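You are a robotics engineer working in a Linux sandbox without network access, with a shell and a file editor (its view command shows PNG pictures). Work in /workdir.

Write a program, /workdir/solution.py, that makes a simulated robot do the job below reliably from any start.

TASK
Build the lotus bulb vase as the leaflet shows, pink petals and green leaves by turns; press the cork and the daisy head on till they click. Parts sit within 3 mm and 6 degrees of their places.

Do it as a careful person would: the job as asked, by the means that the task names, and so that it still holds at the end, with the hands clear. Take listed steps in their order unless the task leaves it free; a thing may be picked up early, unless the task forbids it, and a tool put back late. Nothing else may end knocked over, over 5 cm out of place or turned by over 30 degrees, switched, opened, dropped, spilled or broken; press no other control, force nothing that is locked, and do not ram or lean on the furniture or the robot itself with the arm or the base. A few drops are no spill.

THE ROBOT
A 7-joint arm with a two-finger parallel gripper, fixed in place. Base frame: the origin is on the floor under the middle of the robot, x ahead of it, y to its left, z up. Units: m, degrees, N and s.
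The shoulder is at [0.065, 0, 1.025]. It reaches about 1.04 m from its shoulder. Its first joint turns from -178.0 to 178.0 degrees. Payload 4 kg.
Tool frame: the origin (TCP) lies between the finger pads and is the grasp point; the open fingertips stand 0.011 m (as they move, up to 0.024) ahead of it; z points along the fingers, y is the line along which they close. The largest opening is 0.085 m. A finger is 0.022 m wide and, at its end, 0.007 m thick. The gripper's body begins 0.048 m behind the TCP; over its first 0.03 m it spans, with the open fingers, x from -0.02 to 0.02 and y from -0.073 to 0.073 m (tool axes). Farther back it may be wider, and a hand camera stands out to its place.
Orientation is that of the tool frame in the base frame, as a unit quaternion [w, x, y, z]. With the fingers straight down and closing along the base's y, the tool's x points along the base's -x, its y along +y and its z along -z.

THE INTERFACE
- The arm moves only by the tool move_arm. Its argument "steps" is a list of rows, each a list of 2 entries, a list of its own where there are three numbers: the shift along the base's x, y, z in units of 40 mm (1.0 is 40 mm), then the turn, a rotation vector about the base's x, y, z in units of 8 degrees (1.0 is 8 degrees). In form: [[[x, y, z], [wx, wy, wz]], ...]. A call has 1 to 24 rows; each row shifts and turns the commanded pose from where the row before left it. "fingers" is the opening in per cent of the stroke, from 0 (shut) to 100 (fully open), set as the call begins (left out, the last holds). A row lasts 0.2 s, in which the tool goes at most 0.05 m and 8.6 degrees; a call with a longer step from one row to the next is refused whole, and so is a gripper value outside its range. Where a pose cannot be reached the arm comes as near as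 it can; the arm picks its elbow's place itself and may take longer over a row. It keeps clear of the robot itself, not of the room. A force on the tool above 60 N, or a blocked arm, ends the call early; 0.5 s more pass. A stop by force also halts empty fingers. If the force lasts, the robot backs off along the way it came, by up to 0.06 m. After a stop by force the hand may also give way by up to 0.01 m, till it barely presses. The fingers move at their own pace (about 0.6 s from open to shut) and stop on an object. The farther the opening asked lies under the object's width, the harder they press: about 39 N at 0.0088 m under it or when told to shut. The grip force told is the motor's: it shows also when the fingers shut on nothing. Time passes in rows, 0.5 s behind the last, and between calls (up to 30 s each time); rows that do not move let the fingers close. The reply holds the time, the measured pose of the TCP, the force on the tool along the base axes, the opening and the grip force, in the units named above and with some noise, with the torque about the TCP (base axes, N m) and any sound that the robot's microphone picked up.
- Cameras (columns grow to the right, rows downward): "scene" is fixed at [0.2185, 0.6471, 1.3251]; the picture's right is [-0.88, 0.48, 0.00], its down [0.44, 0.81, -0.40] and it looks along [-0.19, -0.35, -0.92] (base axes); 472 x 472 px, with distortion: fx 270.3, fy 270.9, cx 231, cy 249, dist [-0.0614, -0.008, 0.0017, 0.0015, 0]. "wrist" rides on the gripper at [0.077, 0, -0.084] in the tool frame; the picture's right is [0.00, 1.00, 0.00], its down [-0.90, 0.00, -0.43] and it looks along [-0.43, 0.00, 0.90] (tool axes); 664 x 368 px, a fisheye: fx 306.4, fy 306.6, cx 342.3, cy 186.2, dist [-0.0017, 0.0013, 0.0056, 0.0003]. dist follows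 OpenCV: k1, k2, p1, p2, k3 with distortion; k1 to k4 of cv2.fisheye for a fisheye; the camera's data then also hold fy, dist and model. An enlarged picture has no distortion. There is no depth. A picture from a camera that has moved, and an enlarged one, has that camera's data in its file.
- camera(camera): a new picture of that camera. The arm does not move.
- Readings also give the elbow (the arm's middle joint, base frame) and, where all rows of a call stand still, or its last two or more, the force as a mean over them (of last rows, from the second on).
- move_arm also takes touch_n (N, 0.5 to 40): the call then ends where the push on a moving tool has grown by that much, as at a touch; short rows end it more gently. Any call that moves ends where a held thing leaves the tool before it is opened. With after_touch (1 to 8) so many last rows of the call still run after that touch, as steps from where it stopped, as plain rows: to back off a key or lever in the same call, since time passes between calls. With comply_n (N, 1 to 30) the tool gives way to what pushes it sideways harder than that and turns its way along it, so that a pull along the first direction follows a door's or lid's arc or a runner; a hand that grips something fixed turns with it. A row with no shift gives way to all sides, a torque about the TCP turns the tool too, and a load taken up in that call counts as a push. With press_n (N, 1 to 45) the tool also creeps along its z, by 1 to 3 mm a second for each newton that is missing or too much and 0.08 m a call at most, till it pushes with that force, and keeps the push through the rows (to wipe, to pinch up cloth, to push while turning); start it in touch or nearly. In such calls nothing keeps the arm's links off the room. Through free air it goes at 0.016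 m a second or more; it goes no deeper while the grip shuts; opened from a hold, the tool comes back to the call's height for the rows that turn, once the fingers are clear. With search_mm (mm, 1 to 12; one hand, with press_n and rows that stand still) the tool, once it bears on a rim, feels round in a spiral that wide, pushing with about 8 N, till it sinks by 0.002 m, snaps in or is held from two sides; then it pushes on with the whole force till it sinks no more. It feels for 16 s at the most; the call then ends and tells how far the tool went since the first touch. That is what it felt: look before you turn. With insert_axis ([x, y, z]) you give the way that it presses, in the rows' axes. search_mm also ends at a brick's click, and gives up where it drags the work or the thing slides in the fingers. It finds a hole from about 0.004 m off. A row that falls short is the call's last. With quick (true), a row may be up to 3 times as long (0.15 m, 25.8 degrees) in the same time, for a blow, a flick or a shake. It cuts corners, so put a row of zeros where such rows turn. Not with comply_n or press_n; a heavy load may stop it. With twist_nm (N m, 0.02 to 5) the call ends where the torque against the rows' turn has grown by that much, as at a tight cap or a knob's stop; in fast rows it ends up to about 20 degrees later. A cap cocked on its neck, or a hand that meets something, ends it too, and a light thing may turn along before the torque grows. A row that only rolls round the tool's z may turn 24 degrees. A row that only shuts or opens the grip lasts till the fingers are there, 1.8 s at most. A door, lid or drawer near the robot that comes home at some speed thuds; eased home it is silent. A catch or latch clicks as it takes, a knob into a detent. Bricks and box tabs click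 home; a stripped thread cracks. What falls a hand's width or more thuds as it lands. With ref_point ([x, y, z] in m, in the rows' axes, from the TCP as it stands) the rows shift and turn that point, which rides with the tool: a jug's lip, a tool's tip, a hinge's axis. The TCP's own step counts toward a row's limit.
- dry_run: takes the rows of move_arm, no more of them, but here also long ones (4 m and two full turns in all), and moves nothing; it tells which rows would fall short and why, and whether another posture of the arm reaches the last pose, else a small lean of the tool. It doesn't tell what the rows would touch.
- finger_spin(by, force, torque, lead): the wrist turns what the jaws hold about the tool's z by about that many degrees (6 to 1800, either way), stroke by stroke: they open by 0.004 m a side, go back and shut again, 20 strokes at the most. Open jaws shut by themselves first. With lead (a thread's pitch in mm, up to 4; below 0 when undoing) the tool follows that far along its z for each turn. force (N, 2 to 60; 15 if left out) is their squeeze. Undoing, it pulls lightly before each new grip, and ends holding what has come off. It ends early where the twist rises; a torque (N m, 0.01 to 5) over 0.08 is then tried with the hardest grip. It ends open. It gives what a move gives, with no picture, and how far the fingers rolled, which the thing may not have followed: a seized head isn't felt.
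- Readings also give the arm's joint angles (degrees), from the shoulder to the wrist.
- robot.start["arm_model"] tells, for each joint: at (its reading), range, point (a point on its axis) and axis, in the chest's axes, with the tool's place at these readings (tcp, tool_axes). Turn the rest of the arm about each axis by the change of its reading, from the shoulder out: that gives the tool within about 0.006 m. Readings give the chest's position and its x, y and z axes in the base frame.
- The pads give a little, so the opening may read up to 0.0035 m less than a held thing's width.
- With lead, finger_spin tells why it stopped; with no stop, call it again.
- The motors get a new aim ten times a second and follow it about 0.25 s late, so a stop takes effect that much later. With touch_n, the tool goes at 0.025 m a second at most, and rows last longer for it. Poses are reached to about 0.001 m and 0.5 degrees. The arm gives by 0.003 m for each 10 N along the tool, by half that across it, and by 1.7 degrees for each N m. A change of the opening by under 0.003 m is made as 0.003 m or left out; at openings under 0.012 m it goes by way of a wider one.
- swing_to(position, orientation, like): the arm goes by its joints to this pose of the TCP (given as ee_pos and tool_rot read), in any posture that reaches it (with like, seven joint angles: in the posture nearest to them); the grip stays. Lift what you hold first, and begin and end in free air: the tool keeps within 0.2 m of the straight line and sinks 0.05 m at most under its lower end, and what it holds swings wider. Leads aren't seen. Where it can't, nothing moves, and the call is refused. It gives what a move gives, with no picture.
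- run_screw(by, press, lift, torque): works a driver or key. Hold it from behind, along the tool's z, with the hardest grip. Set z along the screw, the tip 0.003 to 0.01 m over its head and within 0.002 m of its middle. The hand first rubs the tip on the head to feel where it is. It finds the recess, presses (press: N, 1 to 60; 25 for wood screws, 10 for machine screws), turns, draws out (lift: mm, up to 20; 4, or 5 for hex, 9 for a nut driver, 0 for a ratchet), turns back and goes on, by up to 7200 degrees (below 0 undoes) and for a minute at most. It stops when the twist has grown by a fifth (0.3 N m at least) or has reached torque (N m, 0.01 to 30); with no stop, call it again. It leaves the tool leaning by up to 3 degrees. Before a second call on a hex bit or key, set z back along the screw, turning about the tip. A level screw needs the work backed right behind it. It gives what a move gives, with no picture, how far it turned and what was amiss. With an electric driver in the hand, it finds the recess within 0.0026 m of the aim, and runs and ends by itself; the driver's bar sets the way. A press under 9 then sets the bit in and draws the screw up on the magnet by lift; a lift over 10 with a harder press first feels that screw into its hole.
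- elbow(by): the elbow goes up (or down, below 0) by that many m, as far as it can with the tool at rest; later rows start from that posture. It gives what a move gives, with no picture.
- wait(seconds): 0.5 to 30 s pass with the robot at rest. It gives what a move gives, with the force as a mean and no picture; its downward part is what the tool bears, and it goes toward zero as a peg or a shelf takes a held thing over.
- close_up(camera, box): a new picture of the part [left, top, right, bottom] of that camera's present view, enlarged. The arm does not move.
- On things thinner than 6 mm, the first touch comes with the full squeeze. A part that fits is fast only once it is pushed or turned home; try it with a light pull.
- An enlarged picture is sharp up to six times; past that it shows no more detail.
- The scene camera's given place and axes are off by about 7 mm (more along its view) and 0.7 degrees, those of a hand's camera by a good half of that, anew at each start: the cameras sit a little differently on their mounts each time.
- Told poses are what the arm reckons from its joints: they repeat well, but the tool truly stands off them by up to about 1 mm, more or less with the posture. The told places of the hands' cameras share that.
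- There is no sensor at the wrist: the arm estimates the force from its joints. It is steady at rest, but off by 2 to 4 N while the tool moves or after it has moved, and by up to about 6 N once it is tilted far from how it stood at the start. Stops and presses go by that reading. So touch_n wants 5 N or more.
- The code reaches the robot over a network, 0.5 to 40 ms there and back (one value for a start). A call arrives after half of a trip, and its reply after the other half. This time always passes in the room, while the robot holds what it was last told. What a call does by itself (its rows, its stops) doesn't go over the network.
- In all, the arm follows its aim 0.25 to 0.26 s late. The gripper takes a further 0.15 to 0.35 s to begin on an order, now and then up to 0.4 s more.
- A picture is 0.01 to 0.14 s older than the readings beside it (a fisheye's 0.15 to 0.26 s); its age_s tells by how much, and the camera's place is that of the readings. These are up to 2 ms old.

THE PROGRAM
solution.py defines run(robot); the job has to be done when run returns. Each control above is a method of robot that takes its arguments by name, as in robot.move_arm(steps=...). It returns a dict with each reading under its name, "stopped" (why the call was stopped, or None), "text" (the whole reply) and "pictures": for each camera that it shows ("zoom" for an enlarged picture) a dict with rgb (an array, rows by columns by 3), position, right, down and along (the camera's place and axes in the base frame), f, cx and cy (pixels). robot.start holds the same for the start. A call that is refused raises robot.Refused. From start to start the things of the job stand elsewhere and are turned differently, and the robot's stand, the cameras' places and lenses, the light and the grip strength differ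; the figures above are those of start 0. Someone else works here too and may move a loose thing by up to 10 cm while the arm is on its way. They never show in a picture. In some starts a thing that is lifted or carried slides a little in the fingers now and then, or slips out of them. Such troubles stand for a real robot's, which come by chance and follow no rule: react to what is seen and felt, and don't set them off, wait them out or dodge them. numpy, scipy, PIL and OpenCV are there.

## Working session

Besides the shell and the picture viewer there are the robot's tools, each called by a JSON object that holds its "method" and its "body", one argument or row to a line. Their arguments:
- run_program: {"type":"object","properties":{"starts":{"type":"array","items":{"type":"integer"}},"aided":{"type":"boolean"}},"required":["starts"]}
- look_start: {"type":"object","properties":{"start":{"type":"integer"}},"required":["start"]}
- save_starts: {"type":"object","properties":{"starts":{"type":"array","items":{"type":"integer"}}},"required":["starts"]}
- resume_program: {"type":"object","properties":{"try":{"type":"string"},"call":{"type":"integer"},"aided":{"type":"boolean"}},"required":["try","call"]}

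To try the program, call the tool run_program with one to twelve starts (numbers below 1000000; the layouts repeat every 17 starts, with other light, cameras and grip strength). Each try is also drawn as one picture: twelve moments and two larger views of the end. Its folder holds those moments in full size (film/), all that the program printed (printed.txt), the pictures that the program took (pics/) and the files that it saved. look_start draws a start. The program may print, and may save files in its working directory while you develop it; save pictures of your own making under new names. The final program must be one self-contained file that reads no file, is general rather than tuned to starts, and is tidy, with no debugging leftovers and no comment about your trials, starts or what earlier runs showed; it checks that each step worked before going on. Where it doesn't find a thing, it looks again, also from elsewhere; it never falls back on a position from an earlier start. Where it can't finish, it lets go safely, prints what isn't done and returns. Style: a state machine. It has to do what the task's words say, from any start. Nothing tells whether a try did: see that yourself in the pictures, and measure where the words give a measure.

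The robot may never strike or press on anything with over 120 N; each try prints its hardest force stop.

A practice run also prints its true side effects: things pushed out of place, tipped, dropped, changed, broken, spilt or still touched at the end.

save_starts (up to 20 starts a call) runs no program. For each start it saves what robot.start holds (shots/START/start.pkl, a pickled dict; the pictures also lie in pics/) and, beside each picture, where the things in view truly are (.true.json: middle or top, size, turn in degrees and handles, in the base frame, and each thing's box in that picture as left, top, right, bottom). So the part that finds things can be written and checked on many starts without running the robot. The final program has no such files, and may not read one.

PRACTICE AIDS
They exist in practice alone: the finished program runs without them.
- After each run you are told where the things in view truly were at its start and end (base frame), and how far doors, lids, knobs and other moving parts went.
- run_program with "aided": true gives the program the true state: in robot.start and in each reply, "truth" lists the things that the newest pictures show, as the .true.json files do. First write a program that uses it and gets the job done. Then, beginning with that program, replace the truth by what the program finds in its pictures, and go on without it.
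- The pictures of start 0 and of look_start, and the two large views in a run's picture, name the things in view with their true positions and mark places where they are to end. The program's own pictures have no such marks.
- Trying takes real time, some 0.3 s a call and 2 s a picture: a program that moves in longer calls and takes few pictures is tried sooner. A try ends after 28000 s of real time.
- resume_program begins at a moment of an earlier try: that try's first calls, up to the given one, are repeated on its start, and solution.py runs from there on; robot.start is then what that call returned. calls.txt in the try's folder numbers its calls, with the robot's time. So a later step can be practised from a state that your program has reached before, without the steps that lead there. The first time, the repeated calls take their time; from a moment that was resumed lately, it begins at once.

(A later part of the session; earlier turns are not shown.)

View /workdir/tmp/m.png

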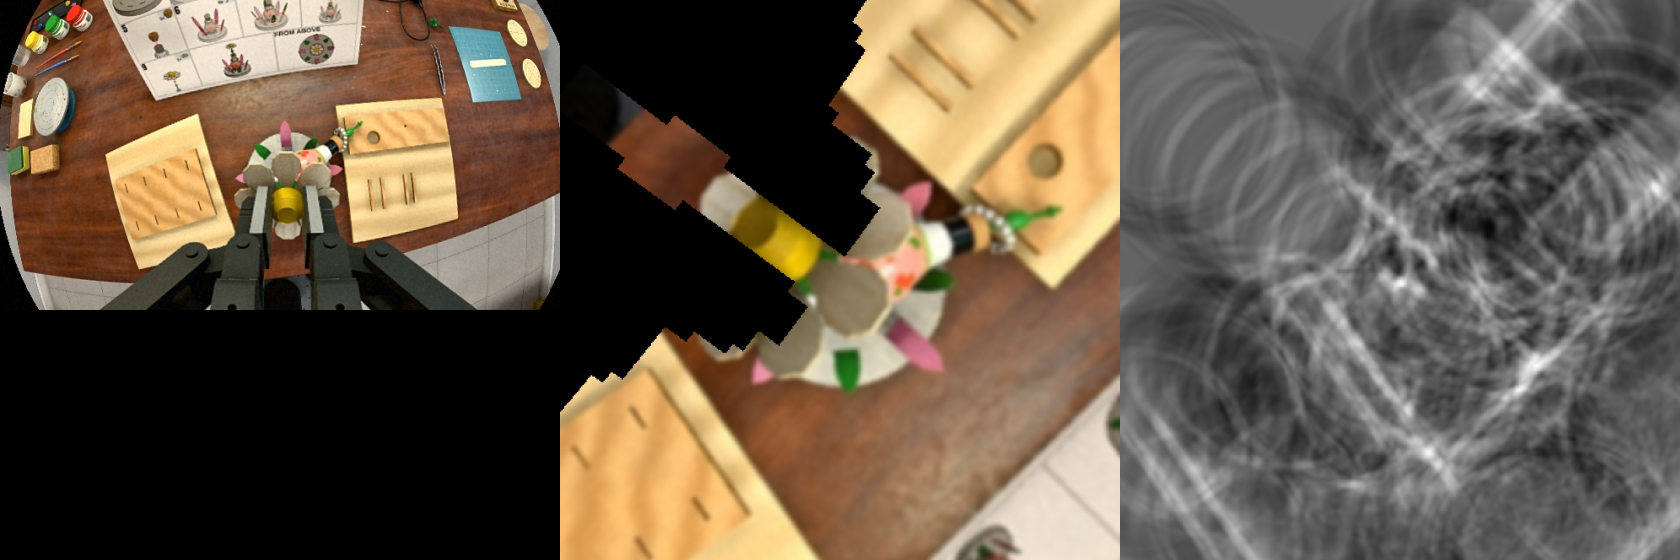

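```bash
cd /workdir && wc -l src/*.py && grep -n "def " src/70_job.py
```

```text
ck.sh MORE RUN:CALL... [dev files] builds a resume build (stops after MORE parts).
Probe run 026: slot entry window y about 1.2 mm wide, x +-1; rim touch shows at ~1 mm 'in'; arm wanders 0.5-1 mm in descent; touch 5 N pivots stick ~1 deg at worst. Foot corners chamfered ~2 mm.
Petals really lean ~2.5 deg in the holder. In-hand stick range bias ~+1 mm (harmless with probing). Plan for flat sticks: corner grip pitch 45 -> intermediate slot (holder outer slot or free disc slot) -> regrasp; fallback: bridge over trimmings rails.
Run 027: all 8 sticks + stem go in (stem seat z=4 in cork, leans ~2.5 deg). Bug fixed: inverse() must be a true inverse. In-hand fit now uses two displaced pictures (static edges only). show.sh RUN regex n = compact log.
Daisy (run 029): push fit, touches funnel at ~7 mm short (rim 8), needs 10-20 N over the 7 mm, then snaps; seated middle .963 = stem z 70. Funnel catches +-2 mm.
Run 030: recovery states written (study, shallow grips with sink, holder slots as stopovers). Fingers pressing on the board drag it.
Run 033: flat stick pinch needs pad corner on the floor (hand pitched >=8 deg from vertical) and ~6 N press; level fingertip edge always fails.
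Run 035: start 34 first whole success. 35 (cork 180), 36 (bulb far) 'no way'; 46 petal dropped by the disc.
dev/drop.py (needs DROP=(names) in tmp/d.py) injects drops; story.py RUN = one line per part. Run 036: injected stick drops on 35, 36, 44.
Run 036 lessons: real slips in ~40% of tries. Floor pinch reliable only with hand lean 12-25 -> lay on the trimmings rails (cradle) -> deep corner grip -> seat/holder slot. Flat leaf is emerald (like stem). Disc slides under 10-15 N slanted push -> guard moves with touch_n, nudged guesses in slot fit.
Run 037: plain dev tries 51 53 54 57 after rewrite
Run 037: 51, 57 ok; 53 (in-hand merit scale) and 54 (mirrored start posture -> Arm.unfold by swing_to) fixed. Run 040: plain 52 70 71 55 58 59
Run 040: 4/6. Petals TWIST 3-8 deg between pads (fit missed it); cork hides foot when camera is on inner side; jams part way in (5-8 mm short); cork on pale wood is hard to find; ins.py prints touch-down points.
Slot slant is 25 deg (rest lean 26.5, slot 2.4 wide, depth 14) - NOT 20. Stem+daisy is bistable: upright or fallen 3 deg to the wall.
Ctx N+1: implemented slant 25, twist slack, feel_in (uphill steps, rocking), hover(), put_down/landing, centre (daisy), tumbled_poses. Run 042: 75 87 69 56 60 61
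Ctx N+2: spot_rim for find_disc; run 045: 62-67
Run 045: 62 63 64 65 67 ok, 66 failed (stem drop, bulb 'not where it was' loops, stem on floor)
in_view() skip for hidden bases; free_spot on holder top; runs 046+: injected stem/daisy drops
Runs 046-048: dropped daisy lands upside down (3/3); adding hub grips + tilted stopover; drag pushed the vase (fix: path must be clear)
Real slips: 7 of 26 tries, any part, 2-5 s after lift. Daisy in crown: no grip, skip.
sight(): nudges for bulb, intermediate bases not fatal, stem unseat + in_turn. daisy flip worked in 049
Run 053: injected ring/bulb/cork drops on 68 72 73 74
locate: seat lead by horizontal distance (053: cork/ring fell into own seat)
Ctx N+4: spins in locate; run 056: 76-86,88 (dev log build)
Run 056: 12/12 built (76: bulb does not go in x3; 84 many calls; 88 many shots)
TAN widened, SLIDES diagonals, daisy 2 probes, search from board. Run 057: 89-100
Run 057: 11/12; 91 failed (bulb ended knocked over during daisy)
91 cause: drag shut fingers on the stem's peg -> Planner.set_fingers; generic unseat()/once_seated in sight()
   161 src/10_geometry.py
   166 src/20_arm.py
   217 src/30_camera.py
   346 src/40_shapes.py
   148 src/50_scene.py
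   241 src/55_finder.py
   237 src/60_planner.py
   249 src/65_lookout.py
   497 src/70_job.py
  2262 total
34:    def __init__(self, robot):
46:    def fitting(self):
49:    def waiting(self):
52:    def free_seats(self, name):
59:    def in_turn(self, state):
63:    def stopovers(self):
66:    def nearest_seat(self, pose):
69:    def in_seat(self):
75:    def sag(self):
81:    def likely_poses(shape, seat):
90:    def move_along(self, thing, pose):
97:    def unseat(self, part):
104:    def measure_seated(self, part):
113:    def sight(self, berth):
134:    def target(self):
137:    def hand_for(self, short, aside=(0, 0)):
141:    def hover(self):
148:    def offset(self):
152:    def holding(self):
155:    def hold_on(self):
159:    def replan(self, seats):
163:    def bring(self, hand):
171:    def survey(self):
178:    def choose(self):
187:    def locate(self):
198:    def approach(self):
214:    def grasp(self):
239:    def carry(self):
254:    def set_down(self):
258:    def insert(self):
287:    def lower(self, aside, force):
293:    def try_again(self, force, by=(0, 0), rock=0.0):
301:    def feel_in(self, aside, uphill):
324:    def straighten(self):
332:    def release(self):
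340:    def let_go(self):
348:    def check(self):
361:    def accept(self):
370:    def centre(self):
385:    def press(self):
400:    def leave(self):
406:    def recover(self, state, trouble):
421:    def find_disc(self):
432:    def drag(self):
446:    def back_out(self):
458:    def put_down(self):
464:    def touch_down(self):
468:    def stand_back(self):
479:    def give_up(self):
488:def run(robot):
```

```bash
cd /workdir && grep -n "def spot_rim" -A45 src/55_finder.py; grep -n "spot_rim\|find_disc" src/*.py
```

```text
69:def spot_rim(shot, middle, half):
70-    """The middle of the circle of the disc's size that has edges along it the most, whatever stands inside it."""
71-    above = Map([shot], middle, half, MM)
72-    down, right = np.gradient(cv2.GaussianBlur(darkness(above.rgb), (0, 0), 1.0))
73-    edges = (right + 1j * down) ** 2 / (right ** 2 + down ** 2 + 0.02 ** 2) * cv2.erode(above.seen, np.ones((9, 9)))
74-    stencil = above.stencil(Disc.RADIUS + 3 * MM)
75-    ring = np.exp(-0.5 * ((length(stencil) - Disc.RADIUS) / MM) ** 2 + 2j * np.radians(azimuth(stencil)))
76-    return above.points.reshape(-1, 3)[(above.mean(edges.real, ring.real) + above.mean(edges.imag, ring.imag)).argmax()]
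77-
78-
79-def spot_boards(shots, scene, white):
80-    above = Map(shots, origin(scene.disc.pose) + (Board.THICKNESS * MM - Disc.THICKNESS) * UP, 0.6, 4 * MM)
81-    wood, allowed = likeness(above.rgb, white, PALE_WOOD), 1.0
82-    patches = [(-0.12, 0.12, -0.12, 0.12, 4), (-0.15, -0.13, -0.12, 0.12, -1), (0.13, 0.15, -0.12, 0.12, -1),
83-               (-0.12, 0.12, -0.15, -0.13, -1), (-0.12, 0.12, 0.13, 0.15, -1)]
84-    found = []
85-    for _ in scene.boards:
86-        rough = above.best_stamp(wood, patches, range(0, 90, 3), allowed).pose
87-        allowed = allowed * (length(above.points - origin(rough)) > 0.22)
88-        guesses = [shifted(rough @ yawed(yaw), -Board.THICKNESS * MM * UP) for yaw in range(0, 360, 90)]
89-        found.append([max((fit(board.shape, guess, shots, (8, 8, 0.1, 0.01, 0.01, 3), reaches=(12, 8, 4, 2, 1))[::-1]
90-                           for guess in guesses), key=first) for board in scene.boards])
91-    straight, crossed = (found[0][0], found[1][1]), (found[1][0], found[0][1])
92-    return [Sighting(*result) for result in max(straight, crossed, key=lambda pair: pair[0][0] + pair[1][0])]
93-
94-
95-def spot_leaflet(shots, scene, white, shoulder):
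96-    """The leaflet stands behind the disc and faces the robot."""
97-    middle = origin(scene.disc.pose) - Disc.THICKNESS * UP
98-    above = Map(shots, middle, 0.6, 4 * MM)
99-    away, half = azimuth(middle - shoulder), Leaflet.WIDTH / 2
100-    patches = [(-half, half, 0, 0.03, 3), (-half, half, -0.02, 0, -3),
101-               (-half - 0.03, -half, -0.01, 0.015, -1), (half, half + 0.03, -0.01, 0.015, -1)]
102-    rough = above.best_stamp(likeness(above.rgb, white, WHITE), patches, away - 90 + np.arange(-45, 46, 2.5),
103-                             (above.points - middle) @ heading(away) > 0)
104-    pose, support = fit(scene.leaflet.shape, rough.pose, shots, (10, 10, 0.1, 0.01, 0.01, 2), reaches=(12, 8, 4, 2, 1))
105-    return Sighting(rough.merit, pose)
106-
107-
108-class Sketch:
109-    """A shot reduced to what the search for parts needs: colours, and the directions of its edges."""
110-    PIXELS_PER_METRE = 2000
111-
112-    def __init__(self, shot, scene, white, middle=None):
113-        self.shot, self.scene = shot, scene
114-        self.scale = shot.scale(shot.at_height(shot.size / 2, scene.table + 0.025) if middle is None else middle)
src/55_finder.py:69:def spot_rim(shot, middle, half):
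src/65_lookout.py:48:    def find_disc(self):
src/65_lookout.py:92:        overviews = [self.find_disc()]
src/70_job.py:28:    with find_disc, drag, back_out (-> put_down) or stand_back, and with give_up when its patience is used up.
src/70_job.py:416:            return self.find_disc
src/70_job.py:421:    def find_disc(self):
src/70_job.py:426:        self.move_along(disc, frame(disc.pose[:3, :3], spot_rim(self.camera.wide(), origin(disc.pose), 0.2)))
```

```bash
cd /workdir && cat src/70_job.py | sed -n 1,260p
```

```text
# --------------------------------------------------------------------------------------- job

# What a part is fitted to, its seats in that thing's frame, how far it slides in, how far short of the seat it may
# be let go, how far aside it is held so that the camera sees past it, whether it clicks, and the push (N) that gets it on.
Fitting = namedtuple("Fitting", "base seats entry spare aside clicks force", defaults=[0.0, 0.0, False, 0.0])

FITTINGS = {
    "large ring": Fitting("disc", [frame(origin=4 * MM * UP)], 8 * MM, spare=0.5 * MM),
    "bulb": Fitting("disc", [frame(origin=-2 * MM * UP)], 10 * MM),
    "small ring": Fitting("bulb", [frame(origin=79.5 * MM * UP)], 34 * MM, spare=0.7 * MM),
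    "cork": Fitting("bulb", [frame(origin=100 * MM * UP)], 10 * MM, spare=MM, aside=0.015, clicks=True),
    "petal": Fitting("disc", DISC.seats[0::2], Disc.SLOT_DEPTH),
    "leaf": Fitting("disc", DISC.seats[1::2], Disc.SLOT_DEPTH),
    "stem": Fitting("cork", [frame(origin=4 * MM * UP)], 18 * MM),
    "daisy": Fitting("stem", [frame(origin=70 * MM * UP)], 8 * MM, spare=3 * MM, aside=0.03, clicks=True, force=35.0),
}


class Job:
    """The state machine.  Each state is a method that returns the next state, or None at the end.

    survey -> choose -> (locate) -> approach -> grasp -> carry -> insert -> (straighten) -> release -> check -> accept -> choose

    `accept` first sends a part that has not clicked to `press`, and a leaning daisy to `centre`.  A part that can't be
    fitted as it lies is taken to a stopover (`set_down`), and from there taken anew.  After a setback `recover` goes on
    with find_disc, drag, back_out (-> put_down) or stand_back, and with give_up when its patience is used up.
    """
    HOVER, RIM, SQUEEZE, PRESS, PATIENCE = 14 * MM, 2.3 * MM, 9 * MM, 53.0, 30
    OFFSETS = np.array(list(product(np.linspace(-3.6, 3.6, 25), repeat=2))) * MM
    NUDGES = np.r_[1.5 * heading(np.arange(0, 360, 60)), 3 * heading(np.arange(0, 360, 30))] * MM

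    def __init__(self, robot):
        self.arm = Arm(robot)
        self.camera, self.scene = Camera(self.arm), Scene(table=self.arm.pose[2, 3] - 0.2)
        self.planner = Planner(self.arm, self.camera, self.scene)
        self.lookout = Lookout(self.planner)
        self.seated, self.once_seated = {}, set()
        self.setbacks, self.back_outs, self.centrings = Counter(), 0, 0
        self.part = self.plan = self.held = None

    # ---- what is where

    @property
    def fitting(self):
        return FITTINGS[self.part.name]

    def waiting(self):
        return [part for part in self.scene.parts if part not in self.seated]

    def free_seats(self, name):
        fitting = FITTINGS[name]
        base = next(thing for thing in [self.scene.disc] + self.scene.parts if thing.name == fitting.base)
        taken = [berth.seat for part, berth in self.seated.items() if part.name == name]
        return [Berth(base, local, fitting.entry, fitting.spare, seat) for seat, local in enumerate(fitting.seats)
                if seat not in taken and base.pose is not None]

    def in_turn(self, state):
        """This state, unless an earlier part has to be fitted again first."""
        return state if self.waiting()[0].name == self.part.name else self.choose

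    def stopovers(self):
        return (self.planner.stick_stands if isinstance(self.part.shape, Stick) else self.planner.resting_places)(self.part)

    def nearest_seat(self, pose):
        return min(self.free_seats(self.part.name), key=lambda berth: length(origin(berth.pose) - origin(pose)))

    def in_seat(self):
        """Whether the part sits in a seat; one that has to click may still stand a little proud."""
        seat, pose = self.nearest_seat(self.part.pose).pose, self.part.pose
        distance, angle = gap(self.part.shape.twin(seat, pose), pose)
        return distance < (7 * MM if self.fitting.clicks else 3 * MM) and angle < 6.5

    def sag(self):
        """How far the daisy's boss stands aside from the cork's axis."""
        stem = self.nearest_seat(self.part.pose).base
        return (self.part.shape.middle(self.part.pose) - origin(self.seated[stem].pose)) * [1, 1, 0]

    @staticmethod
    def likely_poses(shape, seat):
        """The ways in which a part may sit in its seat: sticks and the stem have play, and lean."""
        if isinstance(shape, Stick):
            return [seat @ frame(turn([1, 0, 0], lean)) for lean in (-3, 3)]
        if shape not in (STEM, DAISY):
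            return [seat]
        foot = inverse(FITTINGS["daisy"].seats[0]) if shape is DAISY else frame()
        return [seat] + [seat @ foot @ frame(turn(heading(way), 2.5)) @ inverse(foot) for way in range(0, 360, 60)]

    def move_along(self, thing, pose):
        """Gives a thing a new pose, and with it everything that is fitted to it."""
        for part, berth in self.seated.items():
            if berth.base is thing:
                self.move_along(part, pose @ inverse(thing.pose) @ part.pose)
        thing.pose = pose

    def unseat(self, part):
        """Takes a part, and all that was fitted to it, off the list of what is done."""
        for other in [other for other, berth in self.seated.items() if berth.base is part]:
            self.unseat(other)
        del self.seated[part]
        part.forget()

    def measure_seated(self, part):
        guesses, slack = [part.pose], (0.5, 0.5, 0.5, 0.3, 0.3, 0.1)
        if part.shape is BULB:
            guesses += [shifted(part.pose, nudge) for nudge in self.NUDGES]
        if part.shape is STEM:
            guesses, slack = guesses + self.likely_poses(STEM, self.seated[part].pose), (0.3, 0.3, 0.3, 2, 2, 0.1)
        seen = self.lookout.measure(part, guesses, slack)
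        return Sighting(seen.merit, seen.pose)

    def sight(self, berth):
        """Measures the things that carry a berth from the lowest up, as far as they are in view; the highest has to show."""
        stack, missing = [berth.base] * (berth.base is not self.scene.ground), []
        while stack and stack[0] in self.seated:
            stack.insert(0, self.seated[stack[0]].base)
        for base in stack:
            if base not in self.seated:
                seen = self.lookout.measure_base(base, origin(base.pose if base is self.scene.disc else berth.pose))
            elif self.lookout.in_view(base) > 0.2:
                seen = self.measure_seated(base)
            else:
                continue
            missing = [] if seen.merit > 0.4 else missing + [base]
            if not missing:
                self.move_along(base, seen.pose)
        if missing and missing[0] in self.seated and self.back_outs:
            self.unseat(missing[0])
            raise Setback(f"the {missing[0].name} has come out")
        if missing:
            raise (Setback if missing[0] in self.scene.boards else DiscMoved)(f"the {missing[0].name} is not where it was")

    def target(self):
        return self.part.shape.twin(self.plan.berth.pose, self.plan.release @ self.held)

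    def hand_for(self, short, aside=(0, 0)):
        """The hand's pose that holds the part this far short of its berth."""
        return shifted(self.target() @ frame(origin=[*aside, 0]), short * self.plan.berth.way_out) @ inverse(self.held)

    def hover(self):
        """The hand's pose over the berth, just high enough for the camera to see all of the held part."""
        hands = [self.hand_for(self.plan.berth.entry + self.HOVER + higher) for higher in (0, 0.02, 0.04, 0.06)]
        hands = [shifted(hand, -self.fitting.aside * unit(hand[:3, 0] * [1, 1, 0])) for hand in hands]
        screen, points = self.scene.screen(self.part), place(self.held, self.part.shape.balls[:, :3])
        return min(hands, key=lambda hand: (self.arm.ease(hand) < 0, screen(place(hand, points), origin(hand @ self.camera.mount)).sum()))

    def offset(self):
        """Where the held part is, seen from its berth."""
        return origin(inverse(self.target()) @ self.arm.pose @ self.held)

    def holding(self):
        return self.held is not None and self.arm.opening > self.plan.grip.width - self.SQUEEZE + 2.5 * MM

    def hold_on(self):
        if not self.holding():
            raise Setback(f"the {self.part.name} slipped out")

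    def replan(self, seats):
        """Chooses anew where to take the held part."""
        self.plan = self.planner.plan(self.part, seats, self.stopovers, Grip(inverse(self.held), self.plan.grip.width, 0.0))

    def bring(self, hand):
        if self.holding():
            self.planner.travel(hand, (self.part,), place_balls(self.held, self.part.shape.balls))
        else:
            self.planner.travel(hand)

    # ---- states

    def survey(self):
        arm = self.arm
        arm.unfold(self.lookout.perch(azimuth(origin(arm.pose) - arm.shoulder)))
        arm.raise_elbow()
        self.lookout.survey()
        return self.choose

    def choose(self):
        waiting = self.waiting()
        if not waiting:
            return self.leave
        alike = [part for part in waiting if part.name == waiting[0].name]
        self.part = min(alike, key=lambda part: (self.setbacks[part] // 10, part.last is None, part.pose is None))
        self.arm.clicked = self.part in self.once_seated
        return self.approach if self.part.pose is not None else self.locate

    def locate(self):
        """Looks for the part where it may be; one that was lost over its seat may have fallen in."""
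        part, leads = self.part, []
        if part.last is not None:
            seat, leads = self.nearest_seat(part.last).pose, [[part.last]]
            if length((origin(seat) - origin(part.last))[:2]) < 0.045:
                spun = [seat @ yawed(angle) for angle in part.shape.spins[1:]]
                leads.insert(0, self.likely_poses(part.shape, seat) + spun + [part.last])
        self.lookout.search(part, leads)
        return self.accept if self.in_seat() else self.choose

    def approach(self):
        part, planner = self.part, self.planner
        for _ in range(4):
            plan = planner.plan(part, self.free_seats(part.name), self.stopovers)
            planner.set_fingers(plan.opening)
            planner.travel(along(plan.hand, -planner.BACK_OFF))
            if not self.lookout.confirm(part):
                planner.failed.append(plan.hand)
                raise Setback(f"the {part.name} is not where it was")
            hand = part.shape.twin(part.pose, plan.hand @ inverse(plan.grip.hand)) @ plan.grip.hand
            distance, angle = gap(hand, plan.hand)
            if distance < 8 * MM and angle < 10 and np.isfinite(planner.effort(hand[None], (plan.opening,), (part,), least=-MM)[0]):
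                self.plan = plan._replace(hand=hand)
                return self.grasp
        raise Setback(f"the {part.name} looks different each time")

    def grasp(self):
        arm, part, hand, grip = self.arm, self.part, self.plan.hand, self.plan.grip
        arm.follow([along(hand, -0.035), along(hand, -0.022)], step=0.01)
        arm.follow([along(hand, -3 * MM)], step=4 * MM, touch_n=7)
        if not arm.stopped:
            arm.settle(along(hand, -3 * MM), -axis_of(hand), 0.5 * MM)
            arm.follow([hand], step=1.5 * MM, touch_n=7)
        if gap(arm.pose, hand)[0] > 2 * MM:
            self.planner.failed.append(hand)
            raise Setback(f"the fingers met something on the way to the {part.name}")
        if grip.sink.any():
            arm.follow([hand @ frame(origin=grip.sink)], step=1.5 * MM)
        arm.grip(grip.width - self.SQUEEZE)
        if abs(arm.opening - grip.width + MM) > 4 * MM:
            self.planner.failed.append(hand)
            raise Setback(f"the fingers missed the {part.name}")
        held = inverse(arm.pose) @ part.pose
        self.held = shifted(held, [0, -place(held, origin(grip.hand)[2] * UP)[1], 0])
        arm.clicked, self.back_outs = False, 0
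        self.once_seated.discard(part)
        way = axis_of(part.pose) if tilt_of(part.pose) < 30 else UP
        if not arm.follow([shifted(arm.aim, 0.024 * way)], step=4 * MM):
            raise Setback(f"the {part.name} did not come along")
        return self.carry

    def carry(self):
        arm, part, berth = self.arm, self.part, self.plan.berth
        self.hold_on()
        self.bring(self.hover())
        seen = self.lookout.measure_held(part, self.held)
        self.hold_on()
        if seen.score > Lookout.PRESENT:
            part.pose, self.held = seen.pose, inverse(arm.pose) @ seen.pose
        elif berth.entry:
            raise Setback(f"the {part.name} does not show in the fingers")
        self.sight(berth)
        if np.isinf(self.planner.effort(self.hand_for(berth.spare)[None], (arm.opening,), (part,), least=-2.5 * MM)[0]):
            raise Setback(f"the {part.name} has turned in the fingers")
        return self.insert if berth.entry else self.set_down

    def set_down(self):
        self.arm.follow([self.hand_for(9 * MM), self.hand_for(-MM)], step=1.5 * MM, touch_n=5)
        return self.release

    def insert(self):
        """Lowers the part into its berth; where it meets the rim, tries the likeliest spot that is left.
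```

```bash
cd /workdir && cat src/70_job.py | sed -n 260,500p
```

```text
        The stem tips away from a miss, so it gets only a few tries before it is looked at anew.
        """
        arm, berth, back = self.arm, self.plan.berth, self.plan.berth.way_out
        flat = isinstance(self.part.shape, Stick)
        spread = np.array([0.6 if flat else 1.0, 1.0]) * MM
        uphill = -unit(self.target()[2, :2]) * MM * (tilt_of(berth.pose) > 15)
        chances = (1 + length(self.OFFSETS / spread) ** 2 / 4) ** -2.5
        for _ in range(2 if berth.base.shape is STEM else 5 if uphill.any() else 8):
            aside = self.OFFSETS[chances.argmax()] - 0.4 * uphill
            above = self.hand_for(berth.entry + 2 * MM, aside)
            if arm.follow([shifted(above, 3.9 * MM * back), above], step=1.5 * MM, touch_n=9):
                arm.settle(above, back, 0.25 * MM, origin(self.held))
            self.hold_on()
            if arm.stopped:
                raise Setback(f"the {self.part.name} touched too early")
            touches = self.feel_in(aside, uphill)
            if arm.clicked or self.offset()[2] < berth.spare + (4.5 * MM if flat else 2.5 * MM):
                return self.straighten if berth.base.shape is STEM else self.release
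            for touch in touches:
                miss = (self.OFFSETS - touch[:2]) * spread / MM ** 2
                chances *= 1 - 0.9 * np.exp(-length(miss / 0.65) ** 2)
            if self.offset()[2] < berth.entry - self.RIM:
                chances *= np.exp(-length(miss) ** 2)
            arm.follow([shifted(arm.aim, (berth.entry + 4 * MM - self.offset()[2]) * back)], step=2 * MM)
        raise Setback(f"the {self.part.name} does not go in")

    def lower(self, aside, force):
        """Lowers the part over a spot until it touches; returns where it then is."""
        self.arm.follow([self.hand_for(min(self.plan.berth.spare, MM) - 2.5 * MM, aside)], step=MM, touch_n=force)
        self.hold_on()
        return self.offset()

    def try_again(self, force, by=(0, 0), rock=0.0):
        """Lowers the part once more, after a step aside or after rocking it about its foot."""
        foot = frame(origin=3 * MM * UP)
        aside = self.offset()[:2] + by
        self.held = self.held @ foot @ frame(turn([1, 0, 0], rock)) @ inverse(foot)
        self.arm.follow([self.hand_for(self.offset()[2], aside)])
        return self.lower(aside, force)

    def feel_in(self, aside, uphill):
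        """Works the part in at one spot; returns the places where it was held up.

        On the low rim of a slanted slot it steps uphill till the high wall catches it.  A stick that jams is rocked.
        """
        berth, touches = self.plan.berth, [self.lower(aside, 5)]
        rim = berth.entry - self.RIM
        while uphill.any() and touches[-1][2] > rim and len(touches) < 4:
            touches.append(self.try_again(5, by=0.9 * uphill))
        if berth.spare + MM < touches[-1][2] < rim:
            touches.append(self.try_again(6))
        for rocks in ((2, 1.5, 1.5), (-4, -1.5, -1.5)) if isinstance(self.part.shape, Stick) else [[0]]:
            for rock in rocks:
                if not berth.spare + 2 * MM < touches[-1][2] < rim:
                    break
                touches.append(self.try_again(7, rock=rock))
                if touches[-1][2] > touches[-2][2] - 0.7 * MM:
                    break
        if self.fitting.force and not self.arm.clicked:
            self.arm.push(-berth.way_out, self.fitting.force, touches[-1][2] + 4 * MM)
            self.hold_on()
        return touches

    def straighten(self):
        """Stands the stem upright by the head that is now on it."""
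        stem, short = self.plan.berth.base, self.offset()[2]
        stem.pose = level(stem.pose)
        self.arm.follow([self.hand_for(short)], step=0.7 * MM)
        self.arm.follow([shifted(self.arm.aim, origin(self.hand_for(short)) - origin(self.arm.pose))], step=0.7 * MM)
        return self.release

    def release(self):
        self.let_go()
        if self.plan.berth.seat is None:
            self.part.pose = self.part.pose if self.plan.berth.entry else self.scene.laid(self.part.shape, self.part.pose)
            self.setbacks[self.part] += 1
            return self.in_turn(self.approach) if self.setbacks[self.part] <= self.PATIENCE else self.give_up
        return self.check

    def let_go(self):
        arm = self.arm
        if self.held is not None:
            self.part.pose, self.held = arm.pose @ self.held, None
        arm.grip(self.plan.grip.width + self.planner.LET_GO)
        arm.follow([along(arm.aim, -0.01)], step=4 * MM)
        arm.follow([along(arm.aim, 0.01 - self.planner.BACK_OFF)], step=0.012)

    def check(self):
        part, berth = self.part, self.nearest_seat(self.part.pose)
        self.arm.grip(self.plan.grip.width + 0.02)
        if not self.fitting.clicks:
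            self.sight(berth)
        seats = self.likely_poses(part.shape, part.shape.twin(berth.pose, part.pose))
        guesses = [along(seat, proud * MM) for proud in (0, 3, 6, 10) for seat in seats]
        seen = self.lookout.measure(part, guesses, (0.7, 0.7, 1.5, 2, 2, 3))
        part.pose = seen.pose
        if seen.score < Lookout.PRESENT or not self.in_seat():
            raise Setback(f"the {part.name} does not sit as it should")
        return self.accept

    def accept(self):
        if self.fitting.clicks and not self.arm.clicked:
            return self.press
        if self.part.shape is DAISY and length(self.sag()) > 2 * MM and self.centrings < 3:
            return self.centre
        self.seated[self.part] = self.nearest_seat(self.part.pose)
        self.once_seated.add(self.part)
        return self.choose

    def centre(self):
        """Stands a leaning daisy up: the fingers come together round the place where its boss ought to be."""
        arm, planner, grip, sag = self.arm, self.planner, DAISY.grips[0], self.sag()
        self.centrings += 1
        upright = shifted(level(self.part.pose), MM * UP - sag)
        hand = planner.easiest([upright @ yawed(azimuth(sag) + side) @ grip.hand for side in (-90, 90)], 0.035, (self.part,))
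        planner.set_fingers(0.035)
        planner.travel(along(hand, -0.03))
        arm.follow([along(hand, -0.012), hand], step=4 * MM)
        arm.settle(hand, UP, 0.3 * MM)
        arm.grip(grip.width + 4 * MM)
        arm.grip(grip.width + 0.5 * MM)
        self.let_go()
        return self.check

    def press(self):
        """Presses on the part's top with shut fingers."""
        arm, part, planner = self.arm, self.part, self.planner
        top = place(part.pose, part.shape.profile[-1, 1] * UP)
        hand = planner.easiest([hand_at(hand_turn(yaw), top, fingertip(0) + 3 * MM) for yaw in range(0, 360, 15)], 0)
        planner.travel(along(hand, -0.03))
        arm.grip(0)
        arm.follow([along(hand, -0.012), hand], step=4 * MM)
        arm.settle(hand, UP, 0.3 * MM, fingertip(0) * UP)
        arm.push(-UP, self.PRESS, 16 * MM)
        arm.follow([along(hand, -planner.BACK_OFF)], step=0.01)
        if not arm.clicked:
            raise Setback(f"the {part.name} did not click")
        return self.check

    def leave(self):
        if self.scene.disc.pose is not None:
            self.lookout.overview(azimuth(origin(self.scene.disc.pose) - self.arm.shoulder))

    # ---- setbacks

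    def recover(self, state, trouble):
        print(f"Setback: {trouble}")
        self.setbacks[self.part] += {Lost: 11, OutOfGrasp: 3}.get(type(trouble), 1)
        if state in (self.give_up, self.leave):
            return self.leave if state == self.give_up else None
        if self.setbacks[self.part] > self.PATIENCE:
            return self.give_up
        if self.part is None:
            return self.survey
        if isinstance(trouble, DiscMoved):
            return self.find_disc
        if isinstance(trouble, OutOfGrasp) and not self.holding():
            return self.drag
        return self.back_out if self.holding() else self.stand_back

    def find_disc(self):
        """Finds the shoved disc from above: by its rim, and then by its free slots."""
        disc = self.scene.disc
        self.bring(self.lookout.perch(azimuth(origin(disc.pose) - self.arm.shoulder)))
        self.arm.rest()
        self.move_along(disc, frame(disc.pose[:3, :3], spot_rim(self.camera.wide(), origin(disc.pose), 0.2)))
        shown, pose = self.lookout.measure_base(disc, origin(disc.pose))
        if shown > 0.4:
            self.move_along(disc, pose)
        return self.back_out if self.holding() else self.stand_back

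    def drag(self):
        """Drags the part into the open with the shut fingertips."""
        arm, part = self.arm, self.part
        start, end = self.planner.drag(part)
        self.planner.set_fingers(0)
        self.planner.travel(shifted(start, 0.015 * UP))
        arm.follow([shifted(start, -6 * MM * UP)], step=1.5 * MM, touch_n=5)
        pressed = shifted(arm.pose, -2.5 * MM * UP)
        arm.follow([pressed], step=1.5 * MM)
        arm.follow([shifted(pressed, origin(end) - origin(start))], step=3 * MM, touch_n=12)
        part.pose = shifted(part.pose, (origin(arm.pose) - origin(start)) * [1, 1, 0])
        arm.follow([shifted(arm.pose, 0.015 * UP)], step=4 * MM)
        return self.stand_back

    def back_out(self):
        """Draws the held part back, and chooses anew where to take it; later on, a stopover, where it is gripped anew."""
        pose = self.arm.pose @ self.held
        self.arm.follow([shifted(self.arm.aim, 0.012 * (axis_of(pose) if tilt_of(pose) < 30 else UP))], step=4 * MM)
        self.planner.failed.append(self.plan.release)
        self.back_outs += 1
        if self.back_outs < 5:
            with suppress(OutOfGrasp):
                self.replan(self.free_seats(self.part.name) if self.back_outs < 3 else [])
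                return self.carry
        return self.put_down

    def put_down(self):
        """Sets the held part down in a free spot, however it sits in the fingers."""
        self.bring(self.planner.landing(self.part, self.held))
        self.touch_down()
        return self.stand_back

    def touch_down(self):
        self.arm.follow([shifted(self.arm.aim, (self.scene.table - self.arm.aim[2, 3]) * UP)], step=2 * MM, touch_n=6)
        self.let_go()

    def stand_back(self):
        """Takes the empty hand out of the way, to look for the part again."""
        arm, part = self.arm, self.part
        if self.held is not None:
            part.pose, self.held = self.scene.dropped(part.shape, arm.pose @ self.held), None
        arm.grip(arm.opening + 8 * MM)
        arm.follow([along(arm.aim, -0.03)], step=0.006)
        arm.grip(max(arm.opening, 0.04))
        part.forget()
        return self.in_turn(self.locate)

    def give_up(self):
        """Sets down what the hand still holds."""
        if self.holding():
            with suppress(Setback):
                self.bring(self.planner.landing(self.part, self.held))
            self.touch_down()
        return self.leave


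def run(robot):
    job = Job(robot)
    state = job.survey
    while state is not None:
        try:
            state = state()
        except Exception as trouble:  # whatever goes wrong, the hand has to end clear and empty
            state = job.recover(state, trouble)
    missing = [part.name for part in job.waiting()]
    print("Not done: " + ", ".join(missing) + "." if missing else "The vase is built.")
```

```bash
cd /workdir && cat src/65_lookout.py
```

```text
# ----------------------------------------------------------------------------------- lookout

class Match(namedtuple("Match", "merit support pose")):
    """A fitted pose, how well colours and edges agree with it roughly, and the share of its outline that is met exactly."""

    @property
    def score(self):
        return self.merit + 0.5 * self.support

    @property
    def convincing(self):
        return self.score > 0.72 and self.support > 0.37

    @property
    def certain(self):
        return self.merit > Lookout.SURE and self.support > 0.8


class Lookout:
    """Takes the camera about to find things, and keeps the scene up to date."""
    SURE, FAINT = 0.72, 0.42  # merits
    PRESENT = 0.55  # the score that is enough for a part that is expected there
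    # How a part may have turned (degrees) and slid (mm along the tool's x and z) between the pads.
    SLIDES = ([(0, x, z) for x, z in sorted(product((0, 4, -4, 8, -8), (0, 4, -4, 8)), key=length)] +
              [(angle, x, z) for angle in (-7, 7, -15, 15) for x, z in ((0, 0), (0, 4), (0, -4), (4, 0), (-4, 0), (0, 8))])

    def __init__(self, planner):
        self.planner, self.arm, self.camera, self.scene = planner, planner.arm, planner.camera, planner.scene
        self.white = None

    def perch(self, bearing):
        """A high pose of the hand that overlooks the table."""
        return frame(hand_turn(bearing, tipped(bearing + 180, 30)), self.arm.shoulder + 0.47 * heading(bearing) + 0.095 * UP)

    def overview(self, bearing):
        self.planner.travel(self.perch(bearing))
        self.arm.rest()
        return self.camera.wide()

    def view(self, points, radius, distance, slant, avoid=(), skip=()):
        points = np.reshape(points, (-1, 3))
        self.planner.travel(self.planner.viewpoint(points, distance, slant, avoid, skip))
        self.arm.rest()
        return self.camera.zoom(points.mean(0), radius)

    def find_disc(self):
        """Sweeps the table until the disc shows; returns the overview that has it."""
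        heights = self.arm.shoulder[2] - np.arange(0.16, 0.34, 0.015)
        for bearing in (45, 15, 75, -15, 105):
            wide = self.overview(bearing)
            rough = spot_disc(wide, self.arm.shoulder + 0.58 * heading(bearing), 0.32, heights).pose
            if rough is None:
                continue
            close = self.camera.zoom(origin(rough), 0.11)
            merit, pose = spot_disc(close, origin(rough), 0.13, rough[2, 3] + np.arange(-0.03, 0.031, 0.006))
            if merit > 1.3:
                pose = fit(DISC, pose, [close], (5, 5, 7.6, 0.01, 0.01, 3), reaches=(5, 3, 1.5, 1))[0]
                self.set_disc(pose)
                self.white = np.median(wide.sample(wide.project(place(pose, circle(35 * MM, 0, 5 * MM)[0]))), 0)
                return wide
        raise Setback("the disc is nowhere to be seen")

    def set_disc(self, pose):
        self.scene.disc.pose, self.scene.table = pose, pose[2, 3] - Disc.THICKNESS

    def find_fixtures(self, overviews):
        scene = self.scene
        scene.leaflet.pose = spot_leaflet(overviews, scene, self.white, self.arm.shoulder).pose
        for board, sighting in zip(scene.boards, spot_boards(overviews, scene, self.white)):
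            board.pose = sighting.pose

    def calibrate(self):
        """Looks at the disc from all round, which tells where the camera sits and where the disc is.

        The farthest slot becomes the first, a petal's, since the hand has more room to lean with a petal.
        """
        disc, shots, sightings = self.scene.disc, [], []
        for _ in range(5):
            shot = self.view(origin(disc.pose), 0.09, 0.25, 33, [shot.eye for shot in shots], (disc,))
            merit, rough = spot_disc(shot, origin(disc.pose), 0.11, disc.pose[2, 3] + np.arange(-0.012, 0.013, 0.006))
            if merit < 1.3:
                raise Setback("the disc is not where it was")
            shots.append(shot)
            sightings.append(fit(DISC, DISC.twin(rough, disc.pose), [shot], (5, 5, 6, 3, 3, 3), reaches=(4, 3, 1.5, 0.5, 0.3))[0])
        pose = self.camera.calibrate(shots, sightings)
        self.set_disc(DISC.twin(pose, yawed(azimuth(origin(pose) - self.arm.shoulder))))

    def survey(self):
        scene = self.scene
        overviews = [self.find_disc()]
        bearing = azimuth(origin(scene.disc.pose) - self.arm.shoulder)
        overviews += [self.overview(bearing + aside) for aside in (22, -25)]
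        self.find_fixtures(overviews)
        self.calibrate()
        self.find_fixtures(overviews)
        sticks, trimmings = (board.pose for board in scene.boards)
        shots = [self.view(place(sticks, 0.03 * UP), 0.15, 0.36, 25)]
        shots.append(self.view(place(sticks, 0.03 * UP), 0.15, 0.36, 25, [shots[0].eye]))
        shots += [self.view(place(trimmings, [x, y, 0.01]), 0.15, 0.36, 15)
                  for x, y in ((-0.08, -0.08), (0.08, -0.08), (0.08, 0.14), (-0.08, 0.14))]
        self.enter(shots)

    def enter(self, shots):
        """Gives the parts the best sightings in these pictures as their places, and doubtful ones as leads."""
        scene = self.scene
        sketches = [Sketch(shot, scene, self.white) for shot in shots]
        for large in (True, False):
            missing = {part.shape: part for part in scene.parts if part.pose is None and (part.shape is BULB) == large}
            found = [(merit, shape, pose) for shape, part in missing.items() for sketch in sketches
                     for merit, pose in sketch.sightings(part) if merit > self.FAINT]
            for merit, shape, pose in sorted(found, key=first, reverse=True):
                taken = any(length(shape.middle(pose) - other.shape.middle(other.pose)) < 0.012
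                            for other in scene.parts if other.pose is not None)
                unplaced = [part for part in scene.parts if part.shape is shape and part.pose is None and part.last is None]
                if unplaced and not taken:
                    unplaced[0].pose, unplaced[0].last = (pose, None) if merit > self.SURE else (None, pose)

    def search(self, part, leads):
        """Follows these leads (each a list of poses near one spot), and then looks ever farther over the table."""
        board = self.scene.boards[0 if isinstance(part.shape, Stick) else 1]
        around = part.shape.middle(leads[-1][0]) if leads else origin(board.pose)
        studied = np.zeros((0, 3))
        for lead in chain(leads, self.leads(part, around)):
            middle = part.shape.middle(lead[0])
            if (length(studied - middle) > 0.025).all():
                studied = np.r_[studied, [middle]]
                if self.study(part, lead):
                    if length(part.shape.middle(part.pose) - middle) > 0.02:
                        self.study(part, [part.pose])
                    return
        raise Lost(f"the {part.name} is nowhere to be seen")

    def leads(self, part, around):
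        """Sweeps the table outwards from a point, and yields what looks somewhat like the part."""
        scene = self.scene
        grid = np.r_[around[:2], scene.table + 0.015] + 0.17 * np.array(list(product(range(-4, 5), range(-4, 5), [0])))
        reach = length((grid - self.arm.shoulder)[:, :2])
        spots = grid[(reach > 0.28) & (reach < 0.95) & (length(grid - origin(scene.disc.pose)) < 0.55)]
        visits = sorted(product(spots, (15, 32)), key=lambda visit: length(visit[0] - around) + visit[1] / 100)
        for spot, slant in visits[:40]:
            with suppress(Setback):
                sketch = Sketch(self.view(spot, 0.14, 0.34, slant), scene, self.white)
                yield from ([pose] for merit, pose in sorted(sketch.sightings(part), key=first)[:-3:-1] if merit > self.FAINT)

    def study(self, part, guesses):
        """Looks at a spot from three sides, and fits the part there however it may lie or lean."""
        scene, shape = self.scene, part.shape
        middle, points, shots = shape.middle(guesses[0]), place(guesses[0], shape.balls[:, :3]), []
        for _ in range(3):
            with suppress(Setback):
                shots.append(self.view(points, 0.075, 0.25, 28, [shot.eye for shot in shots], (part,)))
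        if len(shots) < 2:
            return False
        sketches = [Sketch(shot, scene, self.white) for shot in shots]
        guesses = guesses + [pose for sketch in sketches for _, pose in sketch.sightings(part, middle, 0.06)]
        slack, reaches = (4, 4, 4, 8, 8, 10), (5, 4, 3, 2, 1.5, 1, 0.7)
        best = self.match(part, shots, guesses, slack, reaches=reaches)
        if not best.certain:
            others = (stick_poses(sketches, part, middle) if isinstance(shape, Stick) else
                      tumbled_poses(sketches, part, shape.middle(best.pose)))
            best = self.match(part, shots, [best.pose] + others, slack, reaches=reaches)
        if best.convincing:
            part.pose = scene.settled(shape, best.pose)
        return best.convincing

    def confirm(self, part):
        """Measures a loose part anew from close by; False if it is not there."""
        middle = part.shape.middle(part.pose)
        self.arm.rest()
        shot = self.camera.zoom(middle, part.shape.extent() + 0.015)
        slack, about = (2, 2, 0.4, 1, 1, 3), frame(origin=middle)
        best = self.match(part, [shot], [part.pose], slack, about)
        if not best.certain:
            others = [pose for _, pose in Sketch(shot, self.scene, self.white, middle).sightings(part, middle)]
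            best = self.match(part, [shot], [part.pose] + others, slack, about)
        if best.convincing:
            part.pose = self.scene.settled(part.shape, best.pose)
        return best.convincing

    def in_view(self, part):
        """The share of a part's outline that the fingers and the other things leave in view."""
        hand, eye = self.arm.pose, origin(self.arm.pose @ self.camera.mount)
        points = place(part.pose, part.shape.outline(place(inverse(part.pose), eye))[0])
        clear = self.camera.past_fingers(place(inverse(hand), points), self.arm.opening)
        return np.mean(clear & ~self.scene.screen(part)(points, eye))

    def measure(self, part, guesses, slack):
        """Fits a part from where the hand is."""
        shot = self.camera.zoom(part.shape.middle(guesses[0]), part.shape.extent() + 0.008)
        return self.match(part, [shot], guesses, slack)

    def measure_base(self, base, point):
        """Fits the disc by its free slots, or a board by its edges and then its slots; either may have been nudged."""
        screen, mouths = self.scene.screen(base), self.scene.free_mouths(base)
        shot = self.camera.zoom(point, 0.07 if base is self.scene.disc else 0.11)
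        best = Sighting(1.0, base.pose)

        def search(shape, steps, turns, slack, reaches):
            found = Sighting(0.0, best.pose)
            guesses = [shifted(best.pose, [x * MM, y * MM, 0]) for x, y in sorted(product(steps, repeat=2), key=length)]
            for guess in guesses + [best.pose @ yawed(angle) for angle in turns]:
                pose, support = fit(shape, guess, [shot], slack, screen=screen, reaches=reaches)
                found = Sighting(support, pose) if support > found.merit + 0.05 else found
                if found.merit > 0.8:
                    break
            return found

        if base is not self.scene.disc:
            best = search(base.shape, (-8, 0, 8), (), (5, 5, 0.1, 0.01, 0.01, 2), (6, 4, 2, 1))
        if mouths and len(shot.outline(Slots(mouths), best.pose, screen)[0]) >= 15:
            steps, turns = (range(-12, 13, 4), range(-20, 21, 4)) if base is self.scene.disc else ([0], ())
            best = search(Slots(mouths), steps, turns, (2, 2, 0.3, 0.1, 0.1, 1), (3, 2, 1, 0.5, 0.3))
        return best

    def measure_held(self, part, held):
        """How a part sits in the fingers: as it was taken unless the pictures show that it slid or turned."""
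        arm, start = self.arm, self.arm.aim
        box = self.camera.box(part.shape.middle(arm.pose @ held), part.shape.extent() + 0.008)
        arm.follow([shifted(start, 5 * MM * (start[:3, 1] - axis_of(start)) + 5 * MM * UP)], step=4 * MM)
        echo = self.camera.enlarge(box)
        arm.follow([start], step=4 * MM)
        shot = self.camera.enlarge(box)
        shot.echoes.append(echo.image)
        twist = np.r_[0, 0, 0, 12 * np.abs(axis_of(held))] * isinstance(part.shape, Stick)
        best = self.match(part, [shot], [arm.pose @ held], twist + (2, 0.4, 0.15, 1, 1 if twist.any() else 3, 3), arm.pose)
        if not best.certain:
            pivot = frame(origin=(fingertip(arm.opening) - 8 * MM) * UP)
            slides = [pivot @ frame(turn([0, 1, 0], angle), [x * MM, 0, z * MM]) @ inverse(pivot) for angle, x, z in self.SLIDES]
            guesses = [held @ yawed(angle) for angle in part.shape.spins] + [slide @ held for slide in slides]
            slid = self.match(part, [shot], [arm.pose @ guess for guess in guesses], twist + (3, 0.4, 3, 1, 6, 4), arm.pose)
            best = slid if slid.score > best.score + 0.1 else best
        return best

    def match(self, part, shots, guesses, slack, about=None, reaches=(3, 2, 1, 0.5, 0.3)):
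        """Fits a part to pictures, trying one guess after another until it shows well."""
        scene = self.scene
        sketches = [Sketch(shot, scene, self.white, part.shape.middle(guesses[0])) for shot in shots]
        screen, best = scene.screen(part), Match(0.0, 0.0, guesses[0])
        for guess in guesses:
            shape = scene.showing(part.shape, guess)
            pose, support = fit(shape, guess, shots, slack, about, screen, reaches)
            merit = np.mean([sketch.merits(shape, pose, scene.table, screen=screen)[0] for sketch in sketches])
            if Match(merit, support, pose).score > best.score + 0.04:
                best = Match(merit, support, pose)
            if best.certain:
                break
        return best
```

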